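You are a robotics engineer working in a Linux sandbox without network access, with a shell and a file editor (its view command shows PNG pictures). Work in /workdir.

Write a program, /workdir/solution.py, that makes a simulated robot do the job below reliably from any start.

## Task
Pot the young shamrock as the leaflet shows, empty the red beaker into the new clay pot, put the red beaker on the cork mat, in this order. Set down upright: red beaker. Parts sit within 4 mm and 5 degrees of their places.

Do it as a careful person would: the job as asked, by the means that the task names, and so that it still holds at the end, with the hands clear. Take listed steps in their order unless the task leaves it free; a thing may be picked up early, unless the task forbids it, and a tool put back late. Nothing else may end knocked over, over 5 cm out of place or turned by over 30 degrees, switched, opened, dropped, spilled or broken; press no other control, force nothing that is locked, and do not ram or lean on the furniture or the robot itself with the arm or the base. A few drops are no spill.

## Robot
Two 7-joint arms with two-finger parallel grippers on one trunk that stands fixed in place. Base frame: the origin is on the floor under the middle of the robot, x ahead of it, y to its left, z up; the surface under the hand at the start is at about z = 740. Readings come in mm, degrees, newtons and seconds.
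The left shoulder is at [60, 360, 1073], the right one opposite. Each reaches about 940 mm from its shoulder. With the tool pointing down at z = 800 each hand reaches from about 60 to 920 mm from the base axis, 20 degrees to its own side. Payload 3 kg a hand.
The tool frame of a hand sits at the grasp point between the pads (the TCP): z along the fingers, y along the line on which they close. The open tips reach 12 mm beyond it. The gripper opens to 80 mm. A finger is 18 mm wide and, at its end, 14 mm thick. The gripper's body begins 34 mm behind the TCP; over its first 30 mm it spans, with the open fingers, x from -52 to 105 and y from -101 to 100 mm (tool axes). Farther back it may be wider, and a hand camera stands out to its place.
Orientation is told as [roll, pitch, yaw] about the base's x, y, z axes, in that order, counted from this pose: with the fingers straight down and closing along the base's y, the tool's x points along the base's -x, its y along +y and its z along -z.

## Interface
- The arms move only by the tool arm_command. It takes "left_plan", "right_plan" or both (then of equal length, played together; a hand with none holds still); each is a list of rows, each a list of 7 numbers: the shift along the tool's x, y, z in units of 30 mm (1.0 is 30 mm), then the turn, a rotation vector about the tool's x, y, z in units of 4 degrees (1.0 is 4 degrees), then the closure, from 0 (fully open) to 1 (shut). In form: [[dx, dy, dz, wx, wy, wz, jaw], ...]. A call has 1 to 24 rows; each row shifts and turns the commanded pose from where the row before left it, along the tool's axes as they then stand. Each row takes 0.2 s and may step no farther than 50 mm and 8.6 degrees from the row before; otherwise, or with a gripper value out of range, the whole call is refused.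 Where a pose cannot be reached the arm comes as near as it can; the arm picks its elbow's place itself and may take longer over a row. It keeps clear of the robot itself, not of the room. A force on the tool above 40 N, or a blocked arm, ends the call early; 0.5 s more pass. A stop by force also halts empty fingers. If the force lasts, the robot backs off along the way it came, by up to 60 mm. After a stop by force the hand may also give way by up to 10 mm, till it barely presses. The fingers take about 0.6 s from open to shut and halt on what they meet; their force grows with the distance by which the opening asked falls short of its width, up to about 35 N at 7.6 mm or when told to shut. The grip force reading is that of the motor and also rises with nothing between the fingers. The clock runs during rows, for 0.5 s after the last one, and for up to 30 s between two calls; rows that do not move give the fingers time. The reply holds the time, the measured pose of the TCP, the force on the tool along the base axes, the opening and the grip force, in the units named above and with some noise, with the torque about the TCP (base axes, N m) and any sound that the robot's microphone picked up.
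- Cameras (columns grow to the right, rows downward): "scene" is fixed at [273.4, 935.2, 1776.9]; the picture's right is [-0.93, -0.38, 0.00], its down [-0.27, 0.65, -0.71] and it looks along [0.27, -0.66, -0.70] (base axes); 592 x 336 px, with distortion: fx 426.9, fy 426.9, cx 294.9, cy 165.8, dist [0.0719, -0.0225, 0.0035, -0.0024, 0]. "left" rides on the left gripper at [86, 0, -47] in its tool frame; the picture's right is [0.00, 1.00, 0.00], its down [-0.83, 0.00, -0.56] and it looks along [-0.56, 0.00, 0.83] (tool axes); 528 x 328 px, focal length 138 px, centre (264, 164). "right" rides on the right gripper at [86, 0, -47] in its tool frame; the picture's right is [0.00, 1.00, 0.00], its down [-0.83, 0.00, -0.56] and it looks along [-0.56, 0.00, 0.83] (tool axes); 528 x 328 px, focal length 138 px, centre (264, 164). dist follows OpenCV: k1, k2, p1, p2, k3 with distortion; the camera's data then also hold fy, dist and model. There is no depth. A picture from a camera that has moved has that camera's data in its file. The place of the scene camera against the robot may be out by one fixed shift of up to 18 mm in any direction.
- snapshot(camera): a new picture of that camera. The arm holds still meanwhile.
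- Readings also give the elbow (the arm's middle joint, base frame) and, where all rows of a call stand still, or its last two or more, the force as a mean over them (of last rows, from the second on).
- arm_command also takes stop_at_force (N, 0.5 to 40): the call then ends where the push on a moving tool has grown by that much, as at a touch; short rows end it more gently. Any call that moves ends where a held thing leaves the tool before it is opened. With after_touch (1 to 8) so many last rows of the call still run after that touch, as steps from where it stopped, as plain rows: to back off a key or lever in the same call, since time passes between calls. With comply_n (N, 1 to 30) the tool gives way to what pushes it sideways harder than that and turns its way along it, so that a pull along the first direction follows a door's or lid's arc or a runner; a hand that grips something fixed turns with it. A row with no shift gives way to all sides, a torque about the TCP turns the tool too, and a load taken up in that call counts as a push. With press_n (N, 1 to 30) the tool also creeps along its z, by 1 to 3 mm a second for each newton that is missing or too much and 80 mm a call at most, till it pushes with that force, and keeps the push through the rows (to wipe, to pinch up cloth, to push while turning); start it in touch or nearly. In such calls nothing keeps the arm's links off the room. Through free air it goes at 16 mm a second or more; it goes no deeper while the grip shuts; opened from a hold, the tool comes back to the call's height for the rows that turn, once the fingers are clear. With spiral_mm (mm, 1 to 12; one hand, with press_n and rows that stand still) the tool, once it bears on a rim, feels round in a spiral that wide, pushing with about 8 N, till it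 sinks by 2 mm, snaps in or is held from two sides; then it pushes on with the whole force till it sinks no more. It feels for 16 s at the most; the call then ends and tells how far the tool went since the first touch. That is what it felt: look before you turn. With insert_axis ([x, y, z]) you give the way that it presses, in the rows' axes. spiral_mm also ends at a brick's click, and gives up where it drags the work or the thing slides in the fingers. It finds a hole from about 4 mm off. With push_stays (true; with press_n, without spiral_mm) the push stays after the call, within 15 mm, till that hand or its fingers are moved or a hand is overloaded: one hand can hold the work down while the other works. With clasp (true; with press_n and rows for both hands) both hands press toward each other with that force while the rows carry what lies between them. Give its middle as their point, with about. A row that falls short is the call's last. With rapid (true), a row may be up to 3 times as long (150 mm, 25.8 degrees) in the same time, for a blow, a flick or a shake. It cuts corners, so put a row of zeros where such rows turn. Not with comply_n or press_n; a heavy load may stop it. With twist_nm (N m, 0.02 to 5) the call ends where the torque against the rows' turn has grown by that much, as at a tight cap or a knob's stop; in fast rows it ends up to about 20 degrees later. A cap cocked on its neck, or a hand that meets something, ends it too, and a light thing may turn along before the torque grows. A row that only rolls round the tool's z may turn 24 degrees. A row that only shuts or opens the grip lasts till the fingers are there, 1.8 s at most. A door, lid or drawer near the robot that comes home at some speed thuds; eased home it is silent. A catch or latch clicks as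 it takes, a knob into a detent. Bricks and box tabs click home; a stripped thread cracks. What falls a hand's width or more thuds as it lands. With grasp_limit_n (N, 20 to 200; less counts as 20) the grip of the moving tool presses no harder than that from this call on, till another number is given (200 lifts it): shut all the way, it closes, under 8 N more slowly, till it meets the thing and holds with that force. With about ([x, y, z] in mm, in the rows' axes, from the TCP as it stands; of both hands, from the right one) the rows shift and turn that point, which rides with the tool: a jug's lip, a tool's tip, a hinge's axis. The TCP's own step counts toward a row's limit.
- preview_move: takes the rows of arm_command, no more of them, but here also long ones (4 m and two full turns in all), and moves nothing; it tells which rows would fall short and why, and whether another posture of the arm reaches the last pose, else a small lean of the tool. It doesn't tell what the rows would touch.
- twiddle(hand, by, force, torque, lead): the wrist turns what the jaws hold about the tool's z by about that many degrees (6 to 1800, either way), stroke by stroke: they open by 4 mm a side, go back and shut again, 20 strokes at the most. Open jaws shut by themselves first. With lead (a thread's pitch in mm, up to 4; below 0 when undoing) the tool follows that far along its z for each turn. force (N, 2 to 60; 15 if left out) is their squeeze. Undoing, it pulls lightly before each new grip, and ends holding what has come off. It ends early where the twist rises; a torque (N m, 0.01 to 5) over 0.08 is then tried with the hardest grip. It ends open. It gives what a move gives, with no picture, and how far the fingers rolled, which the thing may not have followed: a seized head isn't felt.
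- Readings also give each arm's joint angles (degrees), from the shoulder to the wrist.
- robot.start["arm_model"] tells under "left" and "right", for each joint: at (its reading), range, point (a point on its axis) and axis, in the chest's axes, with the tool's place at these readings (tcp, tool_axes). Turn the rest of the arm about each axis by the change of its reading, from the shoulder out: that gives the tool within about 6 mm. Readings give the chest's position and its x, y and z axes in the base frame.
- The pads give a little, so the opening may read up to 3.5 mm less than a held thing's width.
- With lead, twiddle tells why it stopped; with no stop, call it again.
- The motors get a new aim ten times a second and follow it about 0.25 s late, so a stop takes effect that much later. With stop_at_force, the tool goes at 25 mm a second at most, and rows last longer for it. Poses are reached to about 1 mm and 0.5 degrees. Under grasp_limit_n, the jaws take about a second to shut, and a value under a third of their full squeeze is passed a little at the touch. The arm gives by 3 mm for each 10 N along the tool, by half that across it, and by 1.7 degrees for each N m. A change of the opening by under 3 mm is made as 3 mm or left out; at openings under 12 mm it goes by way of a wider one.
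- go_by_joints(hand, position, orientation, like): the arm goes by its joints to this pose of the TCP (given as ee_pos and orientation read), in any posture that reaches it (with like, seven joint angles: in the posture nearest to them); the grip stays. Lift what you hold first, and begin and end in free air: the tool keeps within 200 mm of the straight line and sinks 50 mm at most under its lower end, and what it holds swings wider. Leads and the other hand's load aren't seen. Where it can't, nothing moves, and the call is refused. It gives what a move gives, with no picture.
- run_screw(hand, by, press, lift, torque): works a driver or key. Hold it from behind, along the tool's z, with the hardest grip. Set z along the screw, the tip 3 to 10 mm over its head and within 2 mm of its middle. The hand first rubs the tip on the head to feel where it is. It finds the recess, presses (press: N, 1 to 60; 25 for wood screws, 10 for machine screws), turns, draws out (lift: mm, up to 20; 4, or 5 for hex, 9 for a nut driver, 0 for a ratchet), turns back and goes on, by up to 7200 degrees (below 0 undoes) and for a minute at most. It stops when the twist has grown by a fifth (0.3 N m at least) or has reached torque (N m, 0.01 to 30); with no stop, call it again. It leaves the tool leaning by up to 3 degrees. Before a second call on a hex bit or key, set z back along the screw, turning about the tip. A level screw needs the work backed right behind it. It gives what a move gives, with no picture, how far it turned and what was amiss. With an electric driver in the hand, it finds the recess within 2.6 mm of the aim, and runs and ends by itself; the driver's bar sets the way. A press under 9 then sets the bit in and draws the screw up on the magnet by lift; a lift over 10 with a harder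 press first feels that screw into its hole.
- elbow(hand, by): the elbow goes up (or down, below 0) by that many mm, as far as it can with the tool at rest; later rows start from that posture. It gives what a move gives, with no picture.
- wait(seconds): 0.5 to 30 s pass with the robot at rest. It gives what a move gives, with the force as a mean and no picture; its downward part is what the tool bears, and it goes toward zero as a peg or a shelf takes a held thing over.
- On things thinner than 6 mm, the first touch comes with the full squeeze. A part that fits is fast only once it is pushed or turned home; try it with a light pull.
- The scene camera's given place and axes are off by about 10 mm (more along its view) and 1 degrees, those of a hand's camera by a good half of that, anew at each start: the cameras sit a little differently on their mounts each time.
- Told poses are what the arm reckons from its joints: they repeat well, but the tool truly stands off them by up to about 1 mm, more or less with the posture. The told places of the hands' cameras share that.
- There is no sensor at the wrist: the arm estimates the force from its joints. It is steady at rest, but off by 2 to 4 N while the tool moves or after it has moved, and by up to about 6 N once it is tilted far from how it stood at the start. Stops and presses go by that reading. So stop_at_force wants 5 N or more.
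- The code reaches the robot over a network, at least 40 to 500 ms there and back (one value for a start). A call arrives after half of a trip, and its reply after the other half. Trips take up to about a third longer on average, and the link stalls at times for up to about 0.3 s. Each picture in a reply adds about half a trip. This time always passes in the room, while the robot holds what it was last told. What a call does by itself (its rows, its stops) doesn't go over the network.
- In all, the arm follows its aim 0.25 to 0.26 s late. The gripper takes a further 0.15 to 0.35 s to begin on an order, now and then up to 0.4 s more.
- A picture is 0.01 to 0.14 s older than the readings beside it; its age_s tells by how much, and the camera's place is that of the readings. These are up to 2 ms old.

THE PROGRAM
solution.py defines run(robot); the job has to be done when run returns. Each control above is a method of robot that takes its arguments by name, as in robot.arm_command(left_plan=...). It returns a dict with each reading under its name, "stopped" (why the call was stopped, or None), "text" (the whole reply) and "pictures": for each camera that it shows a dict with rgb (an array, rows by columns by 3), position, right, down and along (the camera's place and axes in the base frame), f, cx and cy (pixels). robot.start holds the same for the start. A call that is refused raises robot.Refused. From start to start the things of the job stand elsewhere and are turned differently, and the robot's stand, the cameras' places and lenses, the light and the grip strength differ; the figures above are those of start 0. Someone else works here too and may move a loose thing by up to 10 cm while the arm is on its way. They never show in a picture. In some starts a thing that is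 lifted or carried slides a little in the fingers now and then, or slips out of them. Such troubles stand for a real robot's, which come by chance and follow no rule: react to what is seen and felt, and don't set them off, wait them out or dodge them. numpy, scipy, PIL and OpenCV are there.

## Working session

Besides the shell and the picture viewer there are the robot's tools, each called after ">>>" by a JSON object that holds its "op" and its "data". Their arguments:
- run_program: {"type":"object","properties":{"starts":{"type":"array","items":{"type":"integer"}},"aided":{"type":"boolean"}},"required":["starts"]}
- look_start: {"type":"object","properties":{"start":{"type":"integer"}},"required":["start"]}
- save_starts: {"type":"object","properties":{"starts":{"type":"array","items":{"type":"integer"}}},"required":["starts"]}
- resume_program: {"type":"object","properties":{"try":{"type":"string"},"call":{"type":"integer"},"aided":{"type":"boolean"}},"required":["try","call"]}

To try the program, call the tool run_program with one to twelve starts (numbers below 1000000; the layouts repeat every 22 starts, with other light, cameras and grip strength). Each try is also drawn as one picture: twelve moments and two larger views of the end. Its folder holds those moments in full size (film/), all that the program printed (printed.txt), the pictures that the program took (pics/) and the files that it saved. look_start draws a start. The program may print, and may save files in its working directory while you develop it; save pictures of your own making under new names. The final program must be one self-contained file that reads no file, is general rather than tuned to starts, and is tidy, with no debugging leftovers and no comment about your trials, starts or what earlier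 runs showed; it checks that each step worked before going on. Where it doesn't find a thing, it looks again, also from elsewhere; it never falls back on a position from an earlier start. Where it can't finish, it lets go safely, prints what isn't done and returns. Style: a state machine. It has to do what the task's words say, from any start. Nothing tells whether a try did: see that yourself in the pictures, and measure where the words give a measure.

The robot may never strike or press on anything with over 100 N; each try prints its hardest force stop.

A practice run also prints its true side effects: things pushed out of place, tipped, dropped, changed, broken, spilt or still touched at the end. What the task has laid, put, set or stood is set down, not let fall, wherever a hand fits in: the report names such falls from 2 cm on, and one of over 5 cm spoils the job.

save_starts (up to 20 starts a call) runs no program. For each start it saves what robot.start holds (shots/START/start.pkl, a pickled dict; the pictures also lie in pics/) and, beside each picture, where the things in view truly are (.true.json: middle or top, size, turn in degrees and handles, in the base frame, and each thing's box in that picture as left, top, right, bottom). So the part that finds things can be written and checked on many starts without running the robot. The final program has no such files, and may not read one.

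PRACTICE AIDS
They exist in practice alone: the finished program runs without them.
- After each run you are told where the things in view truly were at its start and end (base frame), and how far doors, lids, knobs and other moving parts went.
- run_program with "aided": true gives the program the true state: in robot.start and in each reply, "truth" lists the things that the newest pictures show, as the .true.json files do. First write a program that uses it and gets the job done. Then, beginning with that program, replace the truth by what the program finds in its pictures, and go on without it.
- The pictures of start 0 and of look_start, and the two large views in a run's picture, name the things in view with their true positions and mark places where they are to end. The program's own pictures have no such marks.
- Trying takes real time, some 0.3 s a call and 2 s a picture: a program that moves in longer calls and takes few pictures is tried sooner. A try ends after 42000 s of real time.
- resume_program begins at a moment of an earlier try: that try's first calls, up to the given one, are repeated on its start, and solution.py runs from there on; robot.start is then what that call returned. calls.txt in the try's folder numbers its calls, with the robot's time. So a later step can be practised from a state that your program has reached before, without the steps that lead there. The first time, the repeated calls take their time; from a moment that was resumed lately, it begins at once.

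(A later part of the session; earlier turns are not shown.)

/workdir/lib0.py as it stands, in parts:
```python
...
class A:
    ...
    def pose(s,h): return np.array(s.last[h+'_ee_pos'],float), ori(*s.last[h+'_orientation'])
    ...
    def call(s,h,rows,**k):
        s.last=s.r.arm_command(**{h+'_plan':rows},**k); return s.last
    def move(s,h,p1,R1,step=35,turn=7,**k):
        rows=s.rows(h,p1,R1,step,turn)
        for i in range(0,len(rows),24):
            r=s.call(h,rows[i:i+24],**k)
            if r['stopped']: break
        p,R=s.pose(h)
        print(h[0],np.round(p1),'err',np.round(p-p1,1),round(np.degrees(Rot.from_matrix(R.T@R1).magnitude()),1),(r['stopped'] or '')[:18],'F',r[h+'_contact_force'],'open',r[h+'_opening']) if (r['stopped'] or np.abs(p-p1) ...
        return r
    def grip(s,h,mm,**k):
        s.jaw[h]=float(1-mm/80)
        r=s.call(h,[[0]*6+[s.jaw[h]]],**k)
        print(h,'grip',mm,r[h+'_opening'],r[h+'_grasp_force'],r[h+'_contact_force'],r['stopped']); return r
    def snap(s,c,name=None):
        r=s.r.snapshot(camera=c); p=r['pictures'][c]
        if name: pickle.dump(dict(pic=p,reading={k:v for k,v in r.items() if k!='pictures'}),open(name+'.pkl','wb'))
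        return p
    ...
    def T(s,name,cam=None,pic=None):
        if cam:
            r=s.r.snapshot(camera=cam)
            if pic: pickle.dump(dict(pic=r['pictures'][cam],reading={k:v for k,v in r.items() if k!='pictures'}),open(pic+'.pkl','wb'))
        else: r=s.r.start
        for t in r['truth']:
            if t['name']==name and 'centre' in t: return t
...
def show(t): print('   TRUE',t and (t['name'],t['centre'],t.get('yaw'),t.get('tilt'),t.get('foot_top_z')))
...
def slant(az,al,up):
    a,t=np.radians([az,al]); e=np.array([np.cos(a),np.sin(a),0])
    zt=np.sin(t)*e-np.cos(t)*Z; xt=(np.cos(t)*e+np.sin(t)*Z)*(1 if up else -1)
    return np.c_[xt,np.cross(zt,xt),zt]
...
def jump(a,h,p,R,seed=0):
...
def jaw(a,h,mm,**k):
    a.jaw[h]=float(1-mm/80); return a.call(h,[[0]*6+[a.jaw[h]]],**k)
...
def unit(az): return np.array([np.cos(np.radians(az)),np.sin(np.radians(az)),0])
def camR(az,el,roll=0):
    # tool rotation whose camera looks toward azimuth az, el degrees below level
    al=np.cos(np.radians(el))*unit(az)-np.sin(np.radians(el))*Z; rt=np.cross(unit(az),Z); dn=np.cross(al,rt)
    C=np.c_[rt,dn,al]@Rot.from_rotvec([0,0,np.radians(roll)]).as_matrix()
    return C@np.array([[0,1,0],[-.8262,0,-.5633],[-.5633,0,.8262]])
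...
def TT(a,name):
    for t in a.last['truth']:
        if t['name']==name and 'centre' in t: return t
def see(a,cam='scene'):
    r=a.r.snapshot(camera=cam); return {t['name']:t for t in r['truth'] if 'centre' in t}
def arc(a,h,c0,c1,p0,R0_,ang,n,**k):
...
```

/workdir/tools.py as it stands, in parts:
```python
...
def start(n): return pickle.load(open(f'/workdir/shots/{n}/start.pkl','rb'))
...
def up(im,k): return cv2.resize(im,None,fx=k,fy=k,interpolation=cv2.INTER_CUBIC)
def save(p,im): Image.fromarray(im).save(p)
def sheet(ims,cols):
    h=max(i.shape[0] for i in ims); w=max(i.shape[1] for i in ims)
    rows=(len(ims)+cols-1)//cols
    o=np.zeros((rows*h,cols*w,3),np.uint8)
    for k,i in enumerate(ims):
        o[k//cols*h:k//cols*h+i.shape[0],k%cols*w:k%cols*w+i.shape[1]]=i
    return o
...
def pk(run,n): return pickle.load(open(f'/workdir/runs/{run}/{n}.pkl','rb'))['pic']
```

View /workdir/tmp/a.png

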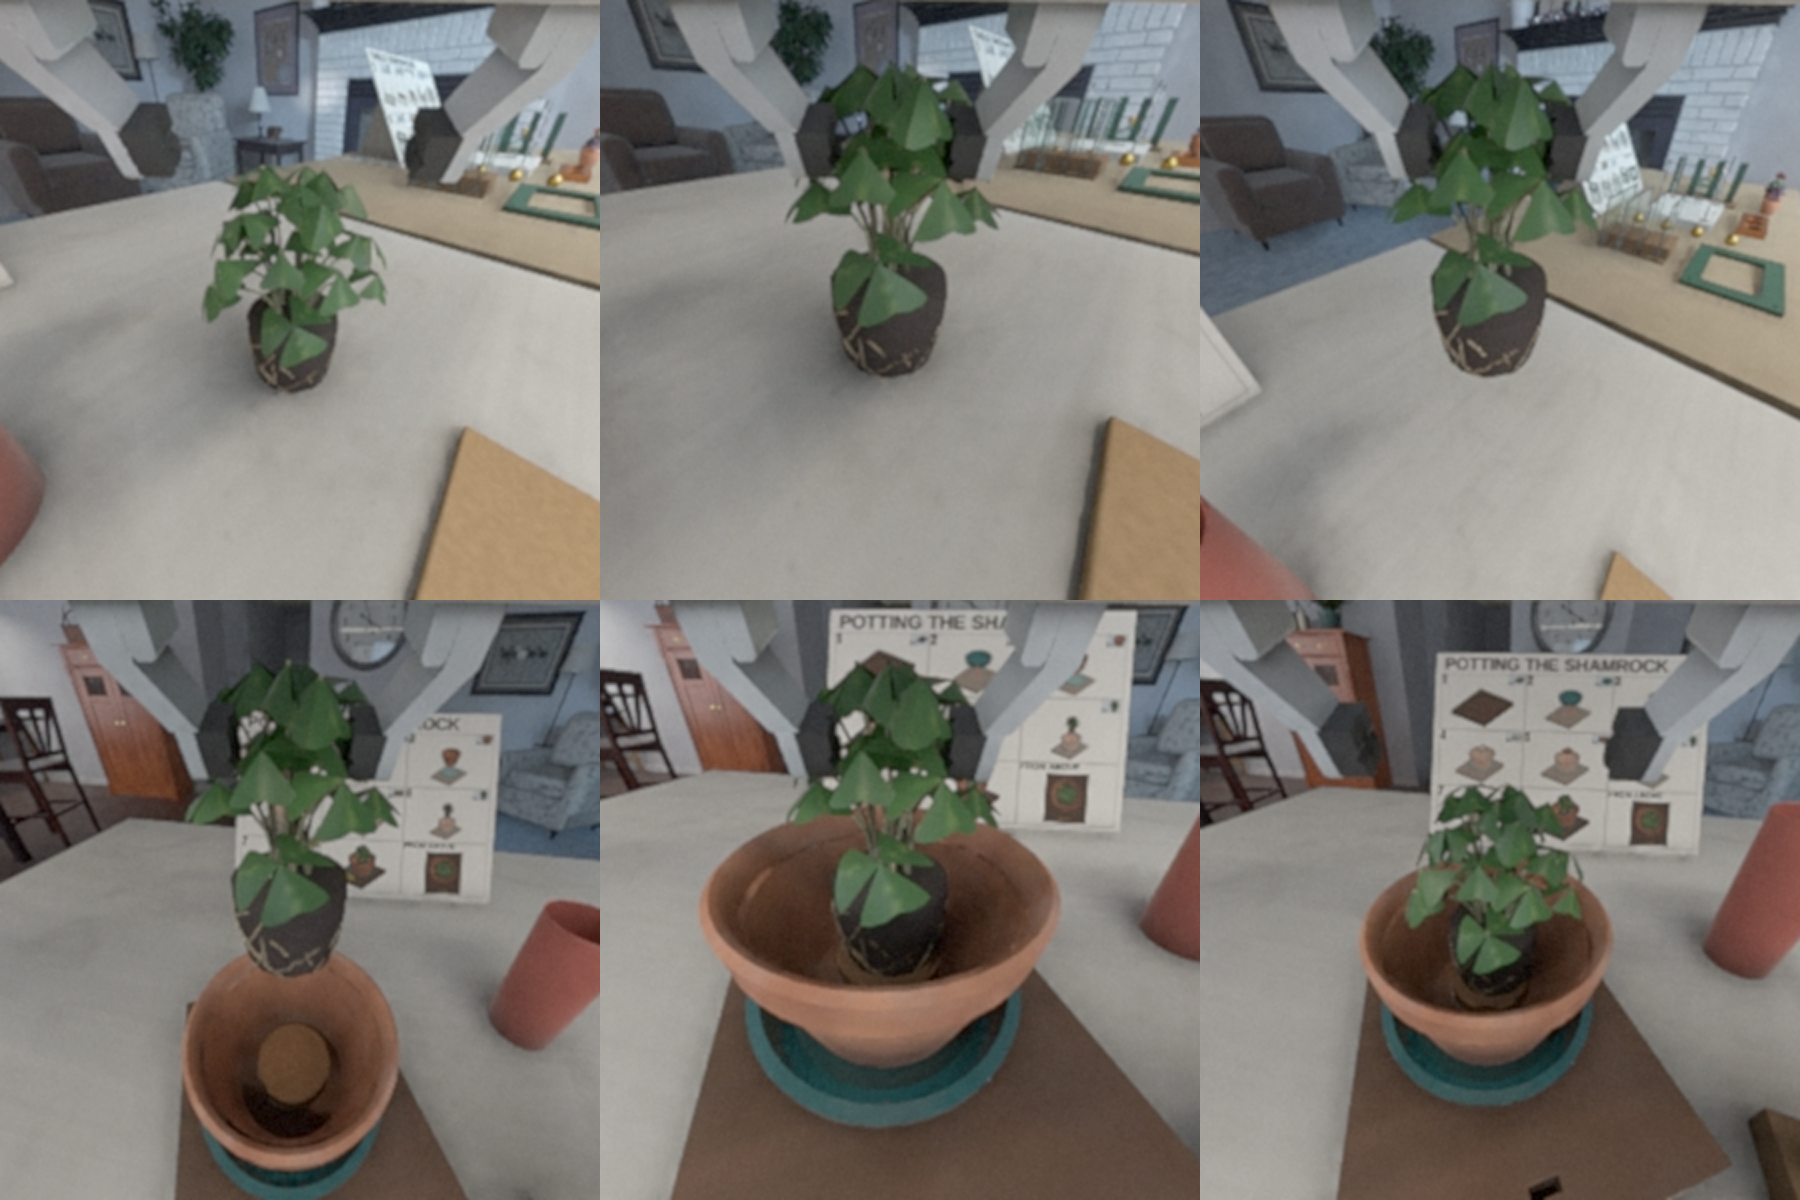

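```bash
cd /workdir; cat lib0.py > solution.py; cat >> solution.py <<'EOF'
def run(robot):
    a=A(robot); h='right'; T={t['name']:t for t in robot.start['truth'] if 'centre' in t}
    a.last=robot.wait(seconds=.5); a.jaw[h]=0.
    L=T['yellow name label']; S=T['wooden pot stand']; c=np.array(L['centre'])
    R=slant(L['yaw']+90,20,0); p=np.array([c[0],c[1],785])
    a.move(h,p+130*Z,R); a.move(h,p-R[:,2]*45,R); a.snap(h,'pre'); a.grip(h,70); a.move(h,p,R,step=12); a.grip(h,0,grasp_limit_n=20); a.snap(h,'held'); show(TT(a,'yellow name label'))
    a.move(h,p+20*Z,R,step=5); a.move(h,p+50*Z,R); a.snap(h,'up'); show(see(a,h)['yellow name label'])
    s=np.array(S['centre'])+87.5*unit(S['yaw']-90); c1=np.array(see(a,h)['yellow name label']['centre']); s[2]=c1[2]
    p,R=arc(a,h,c1,s,a.pose(h)[0],R,S['yaw']-L['yaw'],10); print(s); show(see(a,h)['yellow name label'])
    a.move(h,p-32*Z,R,step=10); a.snap(h,'over'); show(see(a,h)['yellow name label'])
    a.verbose=True
    a.move(h,p-53*Z,R,step=2,stop_at_force=6); a.snap(h,'down'); show(see(a,h)['yellow name label'])
    a.grip(h,68); p,R=a.pose(h); a.move(h,p-R[:,2]*50,R,step=15); a.snap(h,'free'); show(see(a,h)['yellow name label']); a.grip(h,80)
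    a.move(h,p-R[:,2]*50+130*Z,R)
    B=np.array(T['red beaker']['centre']); R=camR(0,80,180); cam=B+[-25,0,160]; a.move(h,cam-R@[86,0,-47],R); a.snap(h,'beaker')
EOF
```

```text
(no output)
```

>>> {"op": "resume_program", "data": {"try": "runs/026_start4", "call": 126, "aided": true}}

```text
start 4: the program ran to its end; ended at 157 s after 29 calls; force stops 0; side effects: none; picture: runs/027_start4/film.png
truly, at the start (base frame, mm): wooden pot stand middle [677.0, 42.0, 750.0], turned -63.0 degrees; yellow name label middle [623.0, -138.0, 769.0], turned -99.0 degrees; glazed saucer middle [651.0, 270.0, 753.0], turned -168.0 degrees; new clay pot middle [854.0, 396.0, 783.0], turned 87.0 degrees; drainage disc middle [583.0, 439.0, 746.0], turned -116.0 degrees; coir disc middle [717.0, 411.0, 747.0], turned 50.0 degrees; young shamrock middle [745.0, -314.0, 763.0], turned 125.0 degrees; red beaker middle [787.0, -162.0, 810.0], turned 85.0 degrees; cork mat top [589.0, -290.0, 745.0], turned -87.0 degrees; first young leaf tuft middle [722.0, -296.0, 830.0], turned to 0.0 degrees (shut -45.0, open 60.0); second young leaf tuft middle [723.0, -330.0, 834.0], turned to 0.0 degrees (shut -45.0, open 60.0); fifth young leaf tuft middle [754.0, -288.0, 834.0], turned to 0.0 degrees (shut -45.0, open 60.0); third young leaf tuft middle [754.0, -338.0, 838.0], turned to 0.0 degrees (shut -45.0, open 60.0); fourth young leaf tuft middle [772.0, -314.0, 836.0], turned to 0.0 degrees (shut -45.0, open 60.0); little label block middle [623.0, -138.0, 750.0], turned -99.0 degrees; cork mat middle [589.0, -290.0, 743.0], turned -87.0 degrees
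truly, at the end (base frame, mm): wooden pot stand middle [677.0, 45.0, 750.0], turned -63.0 degrees; yellow name label middle [600.0, 5.0, 769.0], turned -63.0 degrees; glazed saucer middle [690.0, 52.0, 759.0], turned -169.0 degrees; new clay pot middle [692.0, 52.0, 795.0], turned 48.0 degrees; drainage disc middle [694.0, 53.0, 765.0], turned 154.0 degrees; coir disc middle [691.0, 50.0, 777.0], turned -41.0 degrees; young shamrock middle [693.0, 50.0, 807.0], turned -178.0 degrees; red beaker middle [787.0, -162.0, 810.0], turned 85.0 degrees; cork mat top [589.0, -290.0, 745.0], turned -87.0 degrees; second young leaf tuft middle [694.0, 23.0, 878.0], turned to -0.6 degrees (shut -45.0, open 60.0); third young leaf tuft middle [718.0, 43.0, 882.0], turned to -0.0 degrees (shut -45.0, open 60.0); first young leaf tuft middle [666.0, 41.0, 874.0], turned to -0.7 degrees (shut -45.0, open 60.0); fourth young leaf tuft middle [708.0, 72.0, 879.0], turned to 0.0 degrees (shut -45.0, open 60.0); little label block middle [623.0, -138.0, 750.0], turned -99.0 degrees; fifth young leaf tuft middle [677.0, 71.0, 878.0], turned to -0.6 degrees (shut -45.0, open 60.0); cork mat middle [589.0, -290.0, 743.0], turned -87.0 degrees
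truly, parts that move: first young leaf tuft turns from -45 (shut) to 60 (open) degrees: 0 at the start, -2.6 to 0 on the way, -0.7 at the end; second young leaf tuft turns from -45 (shut) to 60 (open) degrees: 0 at the start, -17.3 to 0 on the way, -0.6 at the end; fifth young leaf tuft turns from -45 (shut) to 60 (open) degrees: 0 at the start, -30.6 to 0 on the way, -0.6 at the end; third young leaf tuft turns from -45 (shut) to 60 (open) degrees: 0 at the start, 0 to 0 on the way, -0 at the end; fourth young leaf tuft turns from -45 (shut) to 60 (open) degrees: 0 at the start, 0 to 0 on the way, 0 at the end
right grip 70 69.9 0.1 [-0.3, -3.2, 0.1] None
right grip 0 55.9 20.7 [0.2, -1.2, -0.9] None
   TRUE ('yellow name label', [623.0, -138.0, 769.0], -99.0, 0, [747.0, 791.0])
   TRUE ('yellow name label', [624.0, -137.0, 819.0], -99.0, 0, [796.0, 841.0])
arc err [0.  0.1 0.9]
[599.03692913   5.27583127 819.        ]
   TRUE ('yellow name label', [600.0, 5.0, 818.0], -63.0, 0, [796.0, 841.0])
   TRUE ('yellow name label', [600.0, 5.0, 785.0], -63.0, 1, [763.0, 807.0])
r [599.   5. 781.] err [-0.2 -0.3  4.6] 0.4 stopped in row 11  F [-1.2, -0.7, 2.0] open 55.9
   TRUE ('yellow name label', [600.0, 5.0, 769.0], -63.0, 0, [747.0, 791.0])
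right grip 68 68.0 0.0 [-0.6, -1.7, 0.3] None
r [583.  -3. 832.] err [0.6 0.3 0. ] 0.0  F [-1.2, -2.5, -0.2] open 68.0
   TRUE ('yellow name label', [600.0, 5.0, 769.0], -63.0, 0, [747.0, 791.0])
right grip 80 79.9 0.0 [-1.2, -2.3, 0.2] None
r [583.  -3. 962.] err [ 0.7 -0.5 -0.2] 0.1  F [0.2, -1.6, 0.6] open 79.9
r [ 821. -162.  892.] err [-48.5  32.5  13.6] 10.4  F [0.6, 1.6, 0.2] open 79.9
```

```bash
cd /workdir; tail -1 runs/027_start4/calls.txt; python3 -c "
from tools import *
ims=[up(np.clip((pk('027_start4',n)['rgb']/255.)**.7*255,0,255).astype(np.uint8)[:300,114:414],2)[::-1,::-1] for n in ('pre','held','up','over','free','beaker')]
save('tmp/a.png',sheet(ims,3))"
```

```text
155 156.5 s snapshot
```

View /workdir/tmp/a.png

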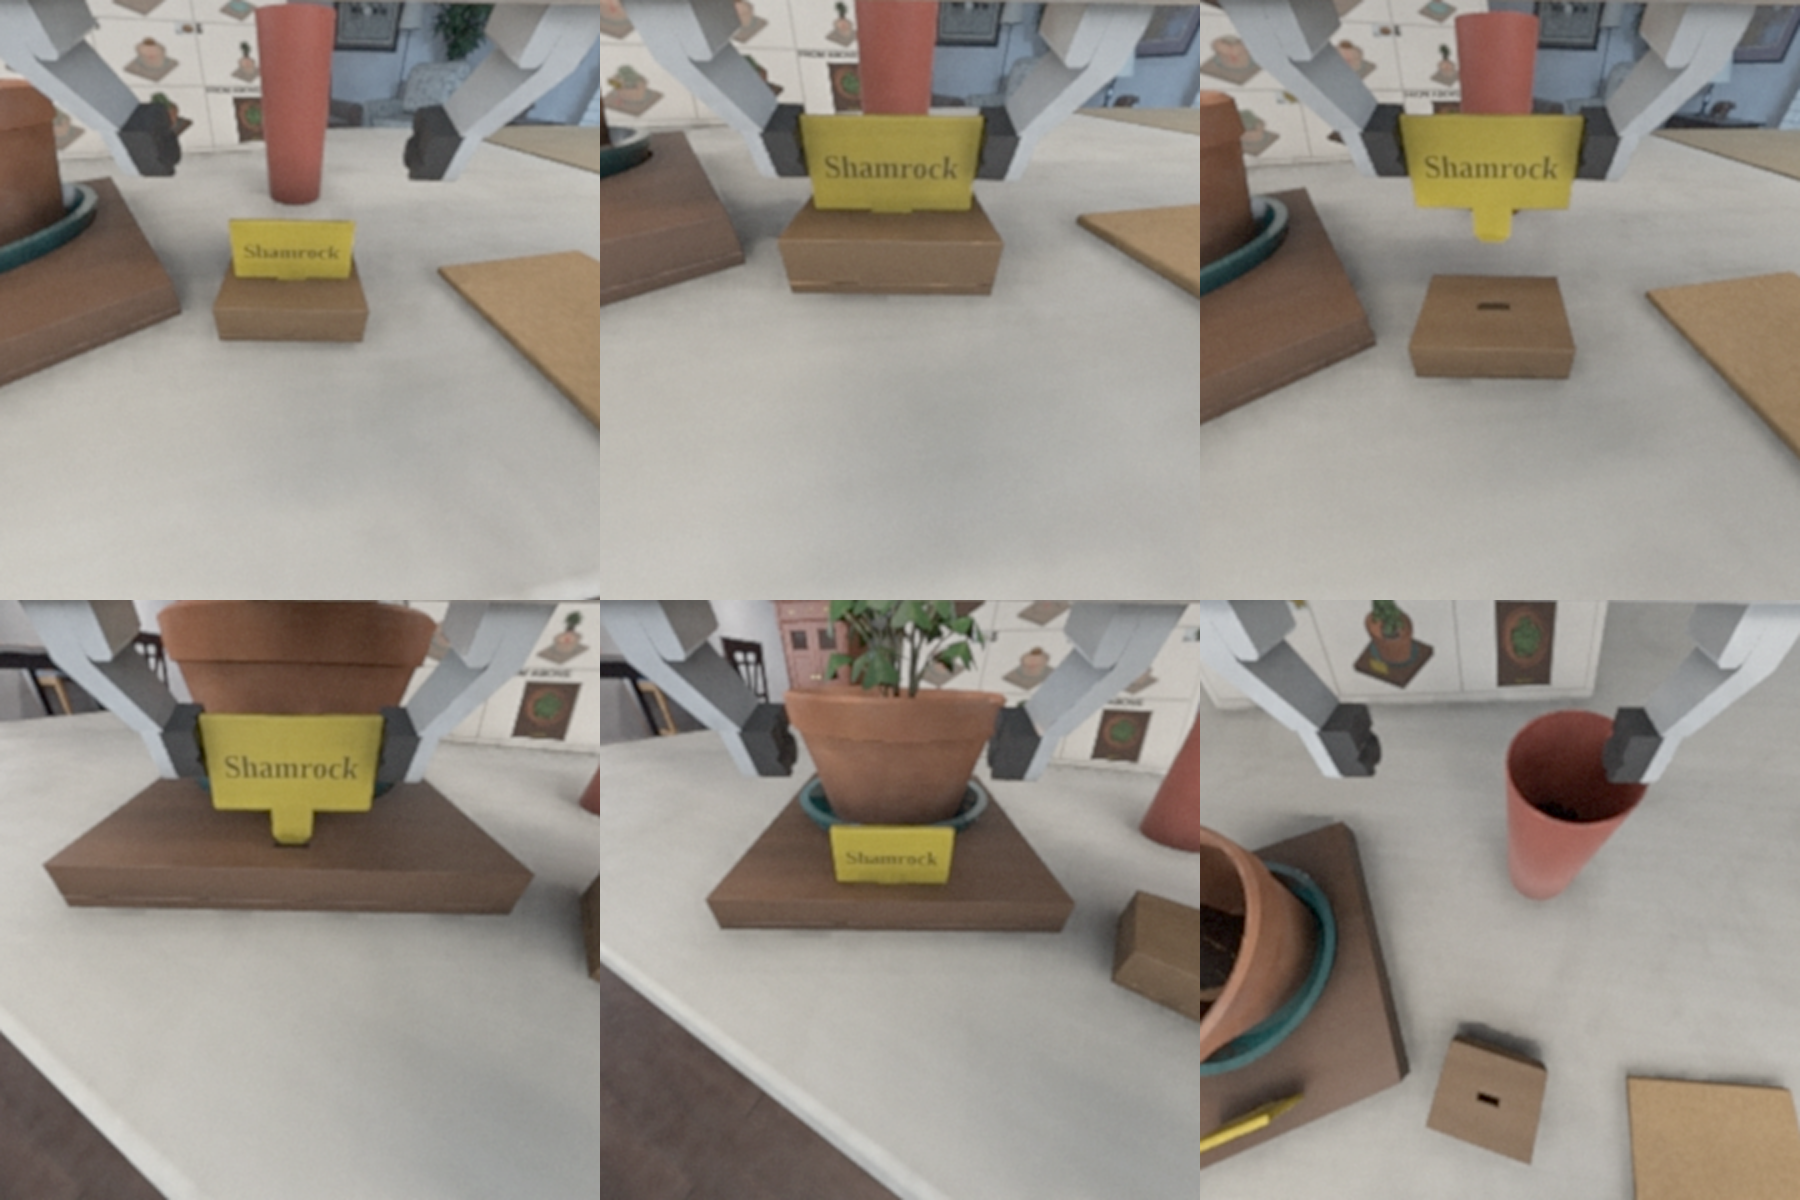

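```bash
cd /workdir; cat >> lib0.py <<'EOF'
def path(a,h,poses,**k):
    rows=[]; p,R=a.pose(h)
    for q,S in poses:
        rows.append([float(x) for x in list(R.T@(q-p)/30)+list(np.degrees(Rot.from_matrix(R.T@S).as_rotvec())/4)+[a.jaw[h]]]); p,R=q,S
    for i in range(0,len(rows),24): a.call(h,rows[i:i+24],**k)
    e=a.pose(h)[0]-p
    if np.abs(e).max()>3 or a.last['stopped']: print('path err',np.round(e,1),a.last['stopped'])
def rot(ax,deg): return Rot.from_rotvec(np.array(ax)*np.radians(deg)).as_matrix()
def lookat(a,h,cam,tgt,j=True):
    d=np.array(tgt,float)-cam; R=camR(np.degrees(np.arctan2(d[1],d[0])),np.degrees(np.arctan2(-d[2],np.hypot(d[0],d[1]))),180)
    (jump if j else A.move)(a,h,np.array(cam)-R@[86,0,-47],R)
EOF
cat lib0.py > solution.py; cat >> solution.py <<'EOF'
def run(robot):
    a=A(robot); h='right'; a.last=robot.wait(seconds=.5); a.jaw={'left':0.,'right':0.}
    B=np.array([787.,-162,740]); pot=np.array([692.,52,0]); al=82
    p,R=a.pose(h); a.move(h,p+[-80,-60,80],R)
    lookat(a,'left',[540,130,930],[692,20,860]); a.snap('left','l0')
    R=slant(75,al,1); p=B+75*Z-2*unit(75)
    jump(a,h,p-R[:,2]*60+130*Z,R); a.move(h,p-R[:,2]*60,R); a.snap(h,'pre'); a.move(h,p,R,step=12); a.grip(h,0,grasp_limit_n=200); show(see(a,h)['red beaker'])
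    print(robot.wait(seconds=1)['right_mean force'])
    a.move(h,p+20*Z,R,step=8); a.move(h,p+75*Z,R); print(robot.wait(seconds=1)['right_mean force'])
    az=90; Rg=slant(az,al,1); e=unit(az); ax=np.cross(Z,e); off=-2*e+75*Z-(29*e+140*Z)
    def pose(t):
        T=rot(ax,t); lip=pot-56*e+Z*max(880,815+140*np.cos(np.radians(t))); return lip+T@off,T@Rg
    a.move(h,*pose(0)); path(a,h,[pose(t) for t in range(6,61,6)]); t=60
    for t1 in (75,85,92,98,104,110,118,126):
        path(a,h,[pose(x) for x in np.linspace(t,t1,7)[1:]]); t=t1
        r=robot.wait(seconds=.7); a.snap('left','l%d'%t); a.snap(h,'r%d'%t); print(t,r['right_mean force'],r['text'][-80:].replace('\n',' '))
    path(a,h,[pose(x) for x in range(120,-1,-6)])
    a.snap('left','lend')
    for t in see(a,'left').values():
        if 'tuft' not in t['name']: show(t)
EOF
```

```text
(no output)
```

>>> {"op": "resume_program", "data": {"try": "runs/027_start4", "call": 155, "aided": true}}

```text
start 4: the program crashed; ended at 192 s after 29 calls; force stops 0; side effects: rp beaker tipped; rp beaker is still touched; picture: runs/028_start4/film.png
truly, at the start (base frame, mm): wooden pot stand middle [677.0, 42.0, 750.0], turned -63.0 degrees; yellow name label middle [623.0, -138.0, 769.0], turned -99.0 degrees; glazed saucer middle [651.0, 270.0, 753.0], turned -168.0 degrees; new clay pot middle [854.0, 396.0, 783.0], turned 87.0 degrees; drainage disc middle [583.0, 439.0, 746.0], turned -116.0 degrees; coir disc middle [717.0, 411.0, 747.0], turned 50.0 degrees; young shamrock middle [745.0, -314.0, 763.0], turned 125.0 degrees; red beaker middle [787.0, -162.0, 810.0], turned 85.0 degrees; cork mat top [589.0, -290.0, 745.0], turned -87.0 degrees; first young leaf tuft middle [722.0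, -296.0, 830.0], turned to 0.0 degrees (shut -45.0, open 60.0); second young leaf tuft middle [723.0, -330.0, 834.0], turned to 0.0 degrees (shut -45.0, open 60.0); fifth young leaf tuft middle [754.0, -288.0, 834.0], turned to 0.0 degrees (shut -45.0, open 60.0); third young leaf tuft middle [754.0, -338.0, 838.0], turned to 0.0 degrees (shut -45.0, open 60.0); fourth young leaf tuft middle [772.0, -314.0, 836.0], turned to 0.0 degrees (shut -45.0, open 60.0); little label block middle [623.0, -138.0, 750.0], turned -99.0 degrees; cork mat middle [589.0, -290.0, 743.0], turned -87.0 degrees
truly, at the end (base frame, mm): wooden pot stand middle [677.0, 45.0, 750.0], turned -63.0 degrees; yellow name label middle [600.0, 5.0, 769.0], turned -63.0 degrees; glazed saucer middle [690.0, 53.0, 759.0], turned -168.0 degrees; new clay pot middle [688.0, 62.0, 795.0], turned 43.0 degrees; coir disc middle [688.0, 60.0, 777.0], turned -46.0 degrees; young shamrock middle [690.0, 59.0, 807.0], turned 177.0 degrees; red beaker middle [692.0, -77.0, 901.0], turned 161.0 degrees; cork mat top [589.0, -290.0, 745.0], turned -87.0 degrees; first young leaf tuft middle [662.0, 52.0, 874.0], turned to -0.6 degrees (shut -45.0, open 60.0); fifth young leaf tuft middle [676.0, 82.0, 878.0], turned to -0.5 degrees (shut -45.0, open 60.0); second young leaf tuft middle [689.0, 31.0, 878.0], turned to -0.5 degrees (shut -45.0, open 60.0); fourth young leaf tuft middle [707.0, 79.0, 879.0], turned to 0.0 degrees (shut -45.0, open 60.0); third young leaf tuft middle [714.0, 50.0, 882.0], turned to -0.0 degrees (shut -45.0, open 60.0); little label block middle [623.0, -138.0, 750.0], turned -99.0 degrees; cork mat middle [589.0, -290.0, 743.0], turned -87.0 degrees; leaflet middle [1065.0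, 14.0, 873.0], turned -83.0 degrees
truly, parts that move: first young leaf tuft turns from -45 (shut) to 60 (open) degrees: 0 at the start, -0.7 to 0 on the way, -0.6 at the end; second young leaf tuft turns from -45 (shut) to 60 (open) degrees: 0 at the start, -0.6 to 0 on the way, -0.5 at the end; fifth young leaf tuft turns from -45 (shut) to 60 (open) degrees: 0 at the start, -0.6 to 0 on the way, -0.5 at the end; third young leaf tuft turns from -45 (shut) to 60 (open) degrees: 0 at the start, 0 to 0 on the way, -0 at the end; fourth young leaf tuft turns from -45 (shut) to 60 (open) degrees: 0 at the start, 0 to 0 on the way, 0 at the end
right grip 0 54.3 33.9 [-2.8, -3.3, -1.1] None
   TRUE ('red beaker', [787.0, -162.0, 810.0], 85.0, 0, [740.0, 880.0])
[-2.93, -2.98, -1.25]
[-1.59, -2.5, -0.93]
75 [-0.07, -2.59, -0.95] .1, 0.1, 1073.0] chest axes: [[1.0, 0.0, 0.0], [0.0, 1.0, 0.0], [0.0, 0.0, 1.0]]
85 [-1.13, -3.1, -0.15] .1, 0.1, 1073.0] chest axes: [[1.0, 0.0, 0.0], [0.0, 1.0, 0.0], [0.0, 0.0, 1.0]]
path err [  0.3  -3.8 -10.4] None
92 [-1.13, -3.13, -0.17] .1, 0.1, 1073.0] chest axes: [[1.0, 0.0, 0.0], [0.0, 1.0, 0.0], [0.0, 0.0, 1.0]]
Traceback (most recent call last):
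  File "solution.py", line 191, in run
    path(a,h,[pose(x) for x in np.linspace(t,t1,7)[1:]]); t=t1
    ~~~~^^^^^^^^^^^^^^^^^^^^^^^^^^^^^^^^^^^^^^^^^^^^^^^^
  File "solution.py", line 170, in path
    for i in range(0,len(rows),24): a.call(h,rows[i:i+24],**k)
                                    ~~~~~~^^^^^^^^^^^^^^^^^^^^
  File "solution.py", line 22, in call
    s.last=s.r.arm_command(**{h+'_plan':rows},**k); return s.last
           ~~~~~~~~~~~~~~~^^^^^^^^^^^^^^^^^^^^^^^^
Refused: row 1 steps farther than a row can; nothing moved
```

```bash
cd /workdir; cat runs/028_start4/calls.txt | tail -30 | tr '\n' ';'; python3 -c "
from tools import *
ims=[up(np.clip((pk('028_start4',n)['rgb']/255.)**.7*255,0,255).astype(np.uint8)[:300,84:444],1.6)[::-1,::-1] for n in ('l75','l85','l92','r75','r85','r92')]
save('tmp/a.png',sheet(ims,3))"
```

```text
154 156.4 s arm_command;155 156.5 s snapshot;156 157.6 s wait;157 160.0 s arm_command;158 162.9 s go_by_joints;159 162.9 s snapshot;160 167.1 s go_by_joints;161 168.5 s arm_command;162 168.6 s snapshot;163 170.2 s arm_command;164 171.9 s arm_command;165 171.9 s snapshot;166 173.6 s wait;167 174.8 s arm_command;168 175.9 s arm_command;169 177.5 s wait;170 179.1 s arm_command;171 181.6 s arm_command;172 183.7 s arm_command;173 185.0 s wait;174 185.1 s snapshot;175 185.2 s snapshot;176 187.8 s arm_command;177 189.1 s wait;178 189.1 s snapshot;179 189.2 s snapshot;180 190.1 s arm_command;181 191.4 s wait;182 191.5 s snapshot;183 191.6 s snapshot;
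```

View /workdir/tmp/a.png

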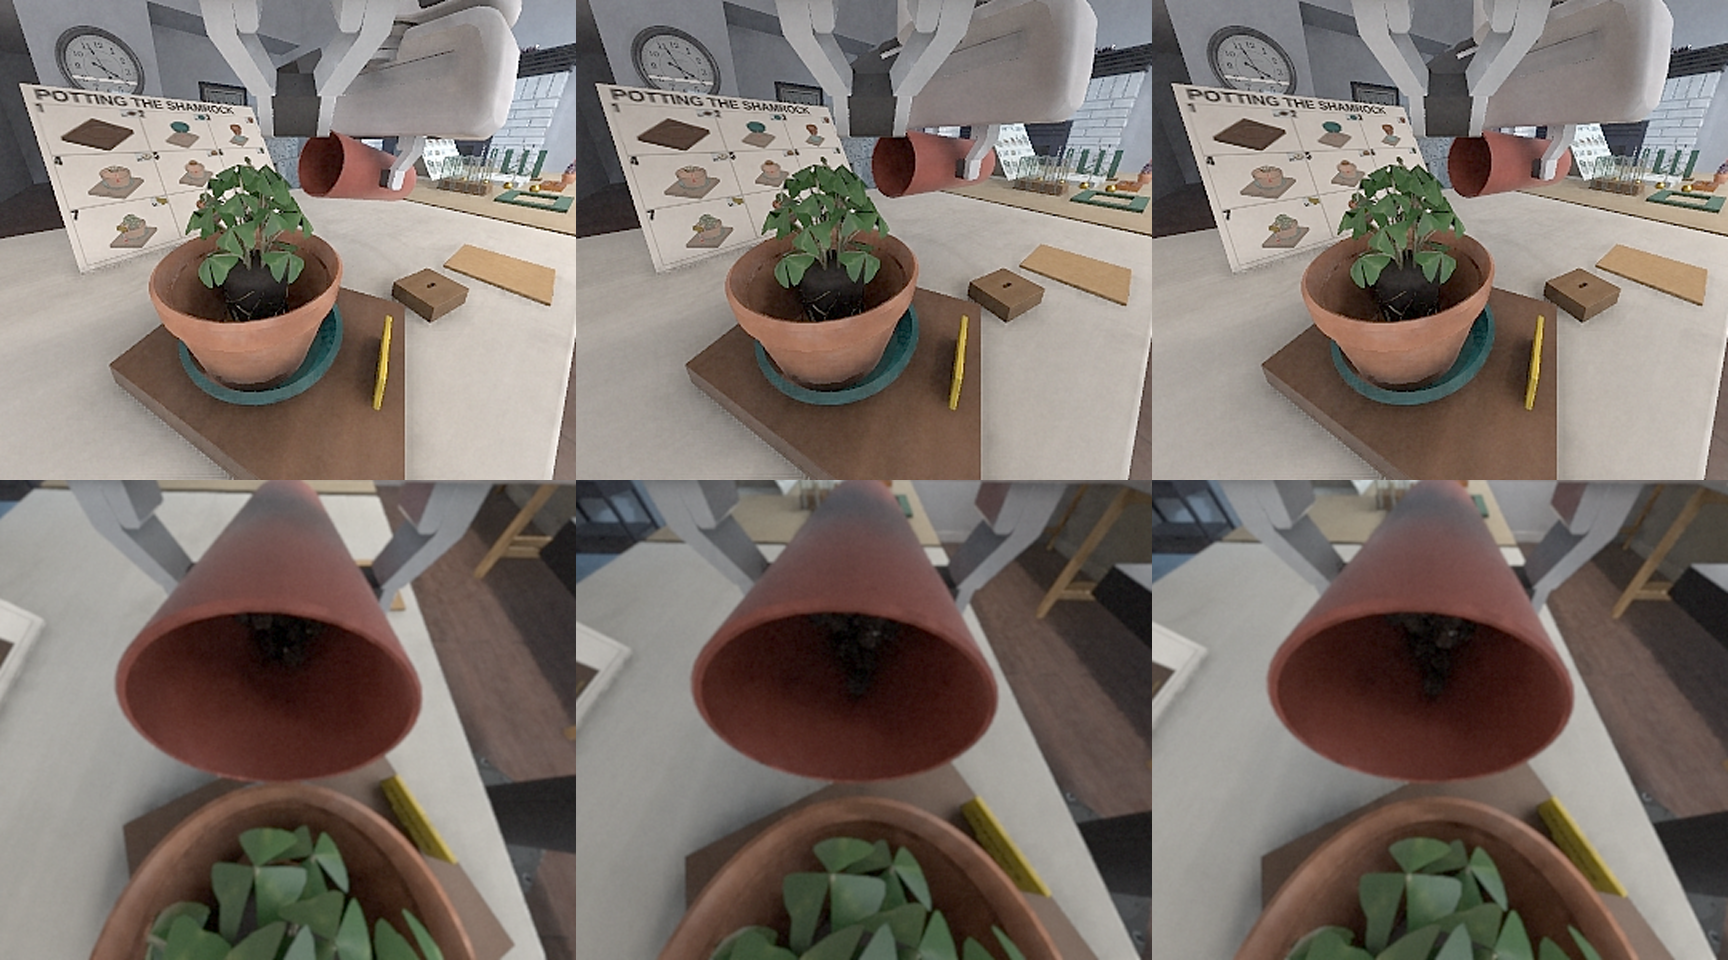

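```bash
cd /workdir; cat lib0.py > solution.py; cat >> solution.py <<'EOF'
def run(robot):
    a=A(robot); h='right'; a.last=robot.wait(seconds=.5); a.jaw={'left':0.,'right':1.}
    pot=np.array([692.,52,0]); al=82
    a.grip('left',80); lookat(a,'left',[560,230,900],[692,20,860]); a.snap('left','l0')
    p,R=a.pose(h); a.move(h,p+20*Z,R,step=8); a.move(h,p+75*Z,R)
    az=90; Rg=slant(az,al,1); e=unit(az); ax=np.cross(Z,e); off=-2*e+75*Z-(29*e+140*Z)
    def pose(t):
        T=rot(ax,t); lip=pot-(56+max(0,70-t)*.9)*e+Z*max(872,815+140*np.cos(np.radians(t))); return lip+T@off,T@Rg
    a.move(h,*pose(0)); path(a,h,[pose(t) for t in range(6,61,6)]); t=60
    for t1 in (85,95,101,107,113,120,128):
        path(a,h,[pose(x) for x in np.linspace(t,t1,7)[1:]]); t=t1
        a.snap('left','l%d'%t); a.snap(h,'r%d'%t); r=robot.wait(seconds=1);  print(t,r['right_mean force'],r['right_joint angles'],[l for l in r['text'].split('\n') if 'ound' in l])
    path(a,h,[pose(x) for x in range(120,-1,-6)])
    a.snap('left','lend')
    for t in see(a,'left').values():
        if 'tuft' not in t['name']: show(t)
    lookat(a,'left',[660,70,1010],[692,52,800]); a.snap('left','ltop')
EOF
```

```text
(no output)
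```

>>> {"op": "resume_program", "data": {"try": "runs/028_start4", "call": 165, "aided": true}}

```text
start 4: the program crashed; ended at 214 s after 40 calls; force stops 0; side effects: rp beaker is still touched; picture: runs/029_start4/film.png
truly, at the start (base frame, mm): wooden pot stand middle [677.0, 42.0, 750.0], turned -63.0 degrees; yellow name label middle [623.0, -138.0, 769.0], turned -99.0 degrees; glazed saucer middle [651.0, 270.0, 753.0], turned -168.0 degrees; new clay pot middle [854.0, 396.0, 783.0], turned 87.0 degrees; drainage disc middle [583.0, 439.0, 746.0], turned -116.0 degrees; coir disc middle [717.0, 411.0, 747.0], turned 50.0 degrees; young shamrock middle [745.0, -314.0, 763.0], turned 125.0 degrees; red beaker middle [787.0, -162.0, 810.0], turned 85.0 degrees; cork mat top [589.0, -290.0, 745.0], turned -87.0 degrees; first young leaf tuft middle [722.0, -296.0, 830.0], turned to 0.0 degrees (shut -45.0, open 60.0); second young leaf tuft middle [723.0, -330.0, 834.0], turned to 0.0 degrees (shut -45.0, open 60.0); fifth young leaf tuft middle [754.0, -288.0, 834.0], turned to 0.0 degrees (shut -45.0, open 60.0); third young leaf tuft middle [754.0, -338.0, 838.0], turned to 0.0 degrees (shut -45.0, open 60.0); fourth young leaf tuft middle [772.0, -314.0, 836.0], turned to 0.0 degrees (shut -45.0, open 60.0); little label block middle [623.0, -138.0, 750.0], turned -99.0 degrees; cork mat middle [589.0, -290.0, 743.0], turned -87.0 degrees
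truly, at the end (base frame, mm): wooden pot stand middle [677.0, 45.0, 750.0], turned -63.0 degrees; yellow name label middle [600.0, 5.0, 769.0], turned -63.0 degrees; glazed saucer middle [690.0, 52.0, 759.0], turned -169.0 degrees; new clay pot middle [692.0, 52.0, 795.0], turned 48.0 degrees; young shamrock middle [693.0, 49.0, 807.0], turned -178.0 degrees; red beaker middle [691.0, -98.0, 883.0], turned 100.0 degrees; cork mat top [589.0, -290.0, 745.0], turned -87.0 degrees; fifth young leaf tuft middle [678.0, 71.0, 878.0], turned to -0.7 degrees (shut -45.0, open 60.0); second young leaf tuft middle [695.0, 21.0, 878.0], turned to 0.6 degrees (shut -45.0, open 60.0); first young leaf tuft middle [666.0, 40.0, 874.0], turned to -0.5 degrees (shut -45.0, open 60.0); fourth young leaf tuft middle [709.0, 71.0, 879.0], turned to -0.0 degrees (shut -45.0, open 60.0); third young leaf tuft middle [718.0, 42.0, 882.0], turned to 0.0 degrees (shut -45.0, open 60.0); little label block middle [623.0, -138.0, 750.0], turned -99.0 degrees; cork mat middle [589.0, -290.0, 743.0], turned -87.0 degrees; leaflet middle [1065.0, 14.0, 873.0], turned -83.0 degrees
truly, parts that move: first young leaf tuft turns from -45 (shut) to 60 (open) degrees: 0 at the start, -0.7 to 0 on the way, -0.5 at the end; second young leaf tuft turns from -45 (shut) to 60 (open) degrees: 0 at the start, -2.1 to 0.6 on the way, 0.6 at the end; fifth young leaf tuft turns from -45 (shut) to 60 (open) degrees: 0 at the start, -0.7 to 1.6 on the way, -0.7 at the end; third young leaf tuft turns from -45 (shut) to 60 (open) degrees: 0 at the start, 0 to 0 on the way, 0 at the end; fourth young leaf tuft turns from -45 (shut) to 60 (open) degrees: 0 at the start, 0 to 0 on the way, -0 at the end
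left grip 80 79.9 0.0 [2.2, 0.5, 0.5] None
85 [0.0, -2.13, -2.05] [47.1, 40.8, -27.1, 89.7, 17.8, 55.6, 105.0] []
95 [0.42, -0.24, -1.68] [52.3, 44.4, -32.5, 83.9, 12.0, 63.3, 110.6] []
101 [0.26, -1.32, -0.38] [53.7, 47.5, -34.2, 78.8, 8.3, 68.7, 113.6] []
107 [0.47, -1.37, -1.03] [55.4, 50.1, -35.8, 74.6, 4.6, 73.6, 115.8] []
113 [0.98, 0.84, -1.88] [55.7, 54.0, -36.7, 67.9, 1.9, 80.2, 117.1] []
120 [0.11, -2.36, -0.51] [55.6, 59.1, -37.7, 59.2, -0.9, 87.9, 118.6] []
128 [0.36, -0.66, 2.17] [54.7, 64.0, -38.4, 50.3, -3.1, 94.7, 118.4] []
   TRUE ('wooden pot stand', [677.0, 45.0, 750.0], -63.0, 0, [740.0, 761.0])
   TRUE ('yellow name label', [600.0, 5.0, 769.0], -63.0, 0, [747.0, 791.0])
   TRUE ('glazed saucer', [690.0, 52.0, 759.0], -169.0, 0, [746.0, 773.0])
   TRUE ('new clay pot', [692.0, 52.0, 795.0], 48.0, 0, [752.0, 838.0])
   TRUE ('young shamrock', [693.0, 49.0, 807.0], -178.0, 0, [784.0, 830.0])
   TRUE ('red beaker', [691.0, -98.0, 883.0], 100.0, 0, [813.0, 953.0])
   TRUE ('little label block', [623.0, -138.0, 750.0], -99.0, 0, [740.0, 761.0])
   TRUE ('cork mat', [589.0, -290.0, 743.0], -87.0, 0, [740.0, 746.0])
   TRUE ('leaflet', [1065.0, 14.0, 873.0], -83.0, 0, [740.0, 1005.0])
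Traceback (most recent call last):
  File "solution.py", line 193, in run
    lookat(a,'left',[660,70,1010],[692,52,800]); a.snap('left','ltop')
    ~~~~~~^^^^^^^^^^^^^^^^^^^^^^^^^^^^^^^^^^^^^
  File "solution.py", line 176, in lookat
    (jump if j else A.move)(a,h,np.array(cam)-R@[86,0,-47],R)
    ~~~~~~~~~~~~~~~~~~~~~~~^^^^^^^^^^^^^^^^^^^^^^^^^^^^^^^^^^
  File "solution.py", line 104, in jump
    goj(a,h,p,R,[float(x) for x in np.degrees(Q[k])])
    ~~~^^^^^^^^^^^^^^^^^^^^^^^^^^^^^^^^^^^^^^^^^^^^^^
  File "solution.py", line 69, in goj
    a.last=a.r.go_by_joints(hand=h,position=[float(x) for x in p],orientation=[float(x) for x in e],**k)
           ~~~~~~~~~~~~~~~~^^^^^^^^^^^^^^^^^^^^^^^^^^^^^^^^^^^^^^^^^^^^^^^^^^^^^^^^^^^^^^^^^^^^^^^^^^^^^
Refused: it found no way there; nothing moved
```

```bash
cd /workdir; python3 -c "
from tools import *
ims=[up(np.clip((pk('029_start4',n)['rgb']/255.)**.7*255,0,255).astype(np.uint8)[:300,114:414],1.5)[::-1,::-1] for n in ('l101','l107','l113','l120','r101','r107','r113','r120','l128','r128','lend','ltop')]
save('tmp/a.png',sheet(ims,4))"
```

```text
Traceback (most recent call last):
  File "<string>", line 3, in <module>
    ims=[up(np.clip((pk('029_start4',n)['rgb']/255.)**.7*255,0,255).astype(np.uint8)[:300,114:414],1.5)[::-1,::-1] for n in ('l101','l107','l113','l120','r101','r107','r113','r120','l128','r128','lend','ltop')]
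                     ~~^^^^^^^^^^^^^^^^
  File "/workdir/tools.py", line 34, in pk
    def pk(run,n): return pickle.load(open(f'/workdir/runs/{run}/{n}.pkl','rb'))['pic']
                                      ~~~~^^^^^^^^^^^^^^^^^^^^^^^^^^^^^^^^^^^^^
FileNotFoundError: [Errno 2] No such file or directory: '/workdir/runs/029_start4/ltop.pkl'
```

View /workdir/tmp/a.png

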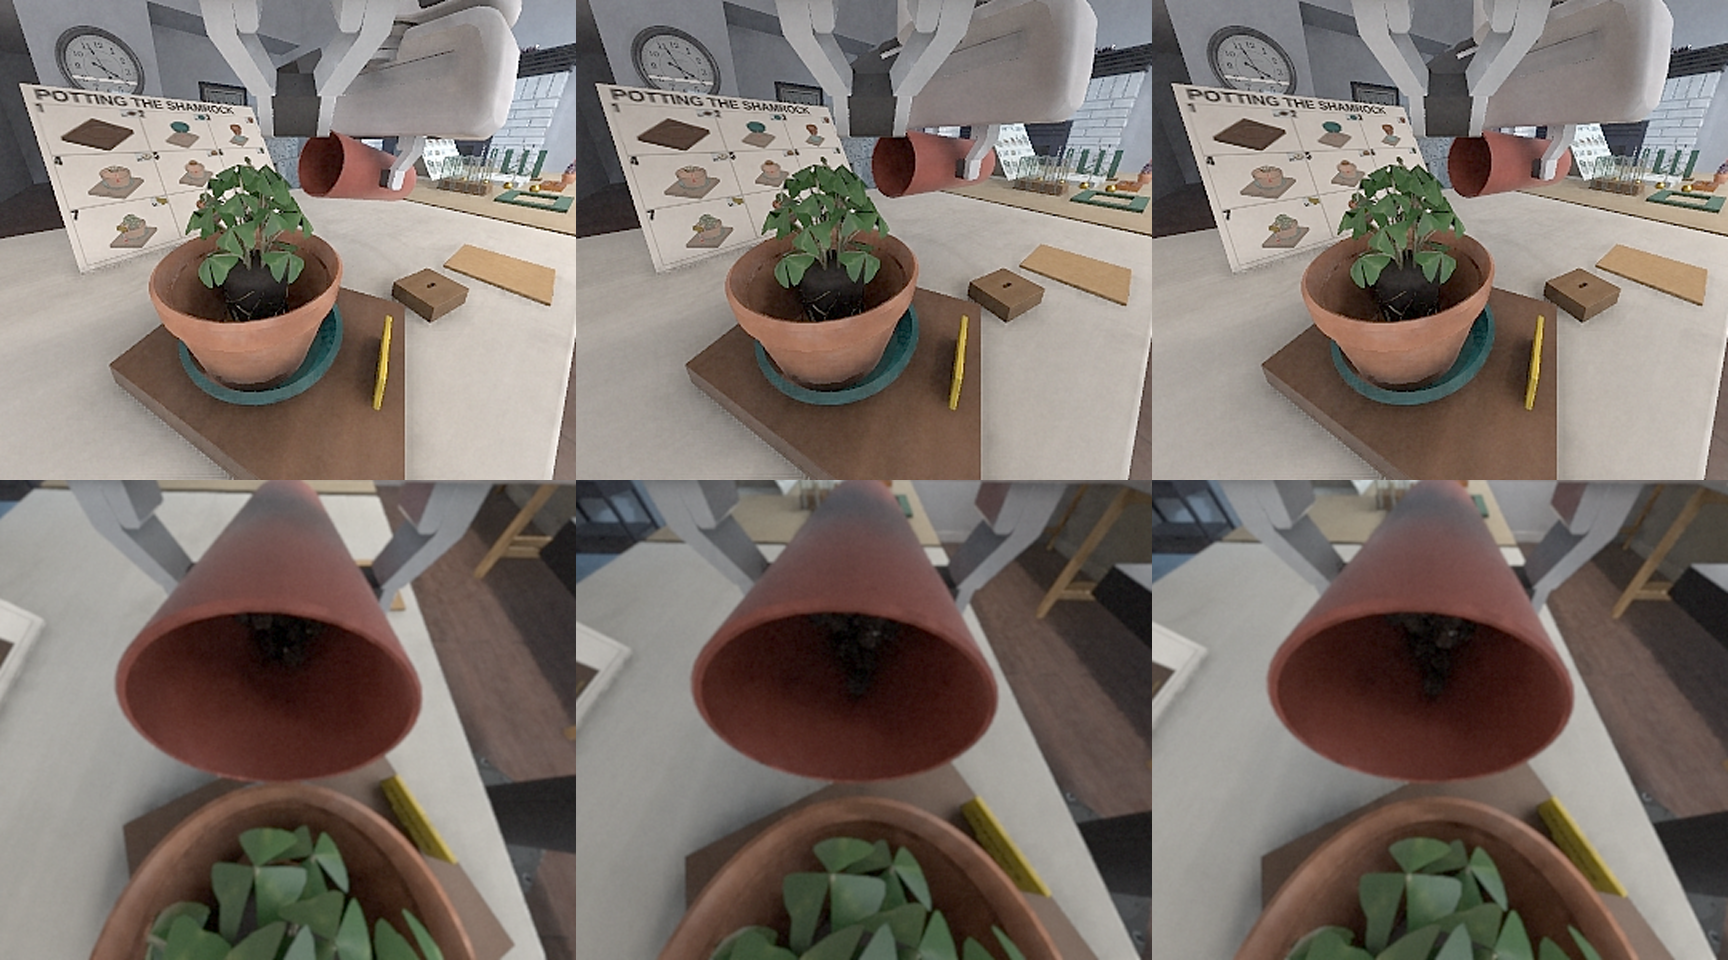

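```bash
cd /workdir; python3 -c "
from tools import *
ims=[up(np.clip((pk('029_start4',n)['rgb']/255.)**.7*255,0,255).astype(np.uint8)[:300,114:414],1.5)[::-1,::-1] for n in ('l101','l107','l113','l120','r101','r107','r113','r120','l128','r128','lend')]
save('tmp/a.png',sheet(ims,4))"
```

```text
(no output)
```

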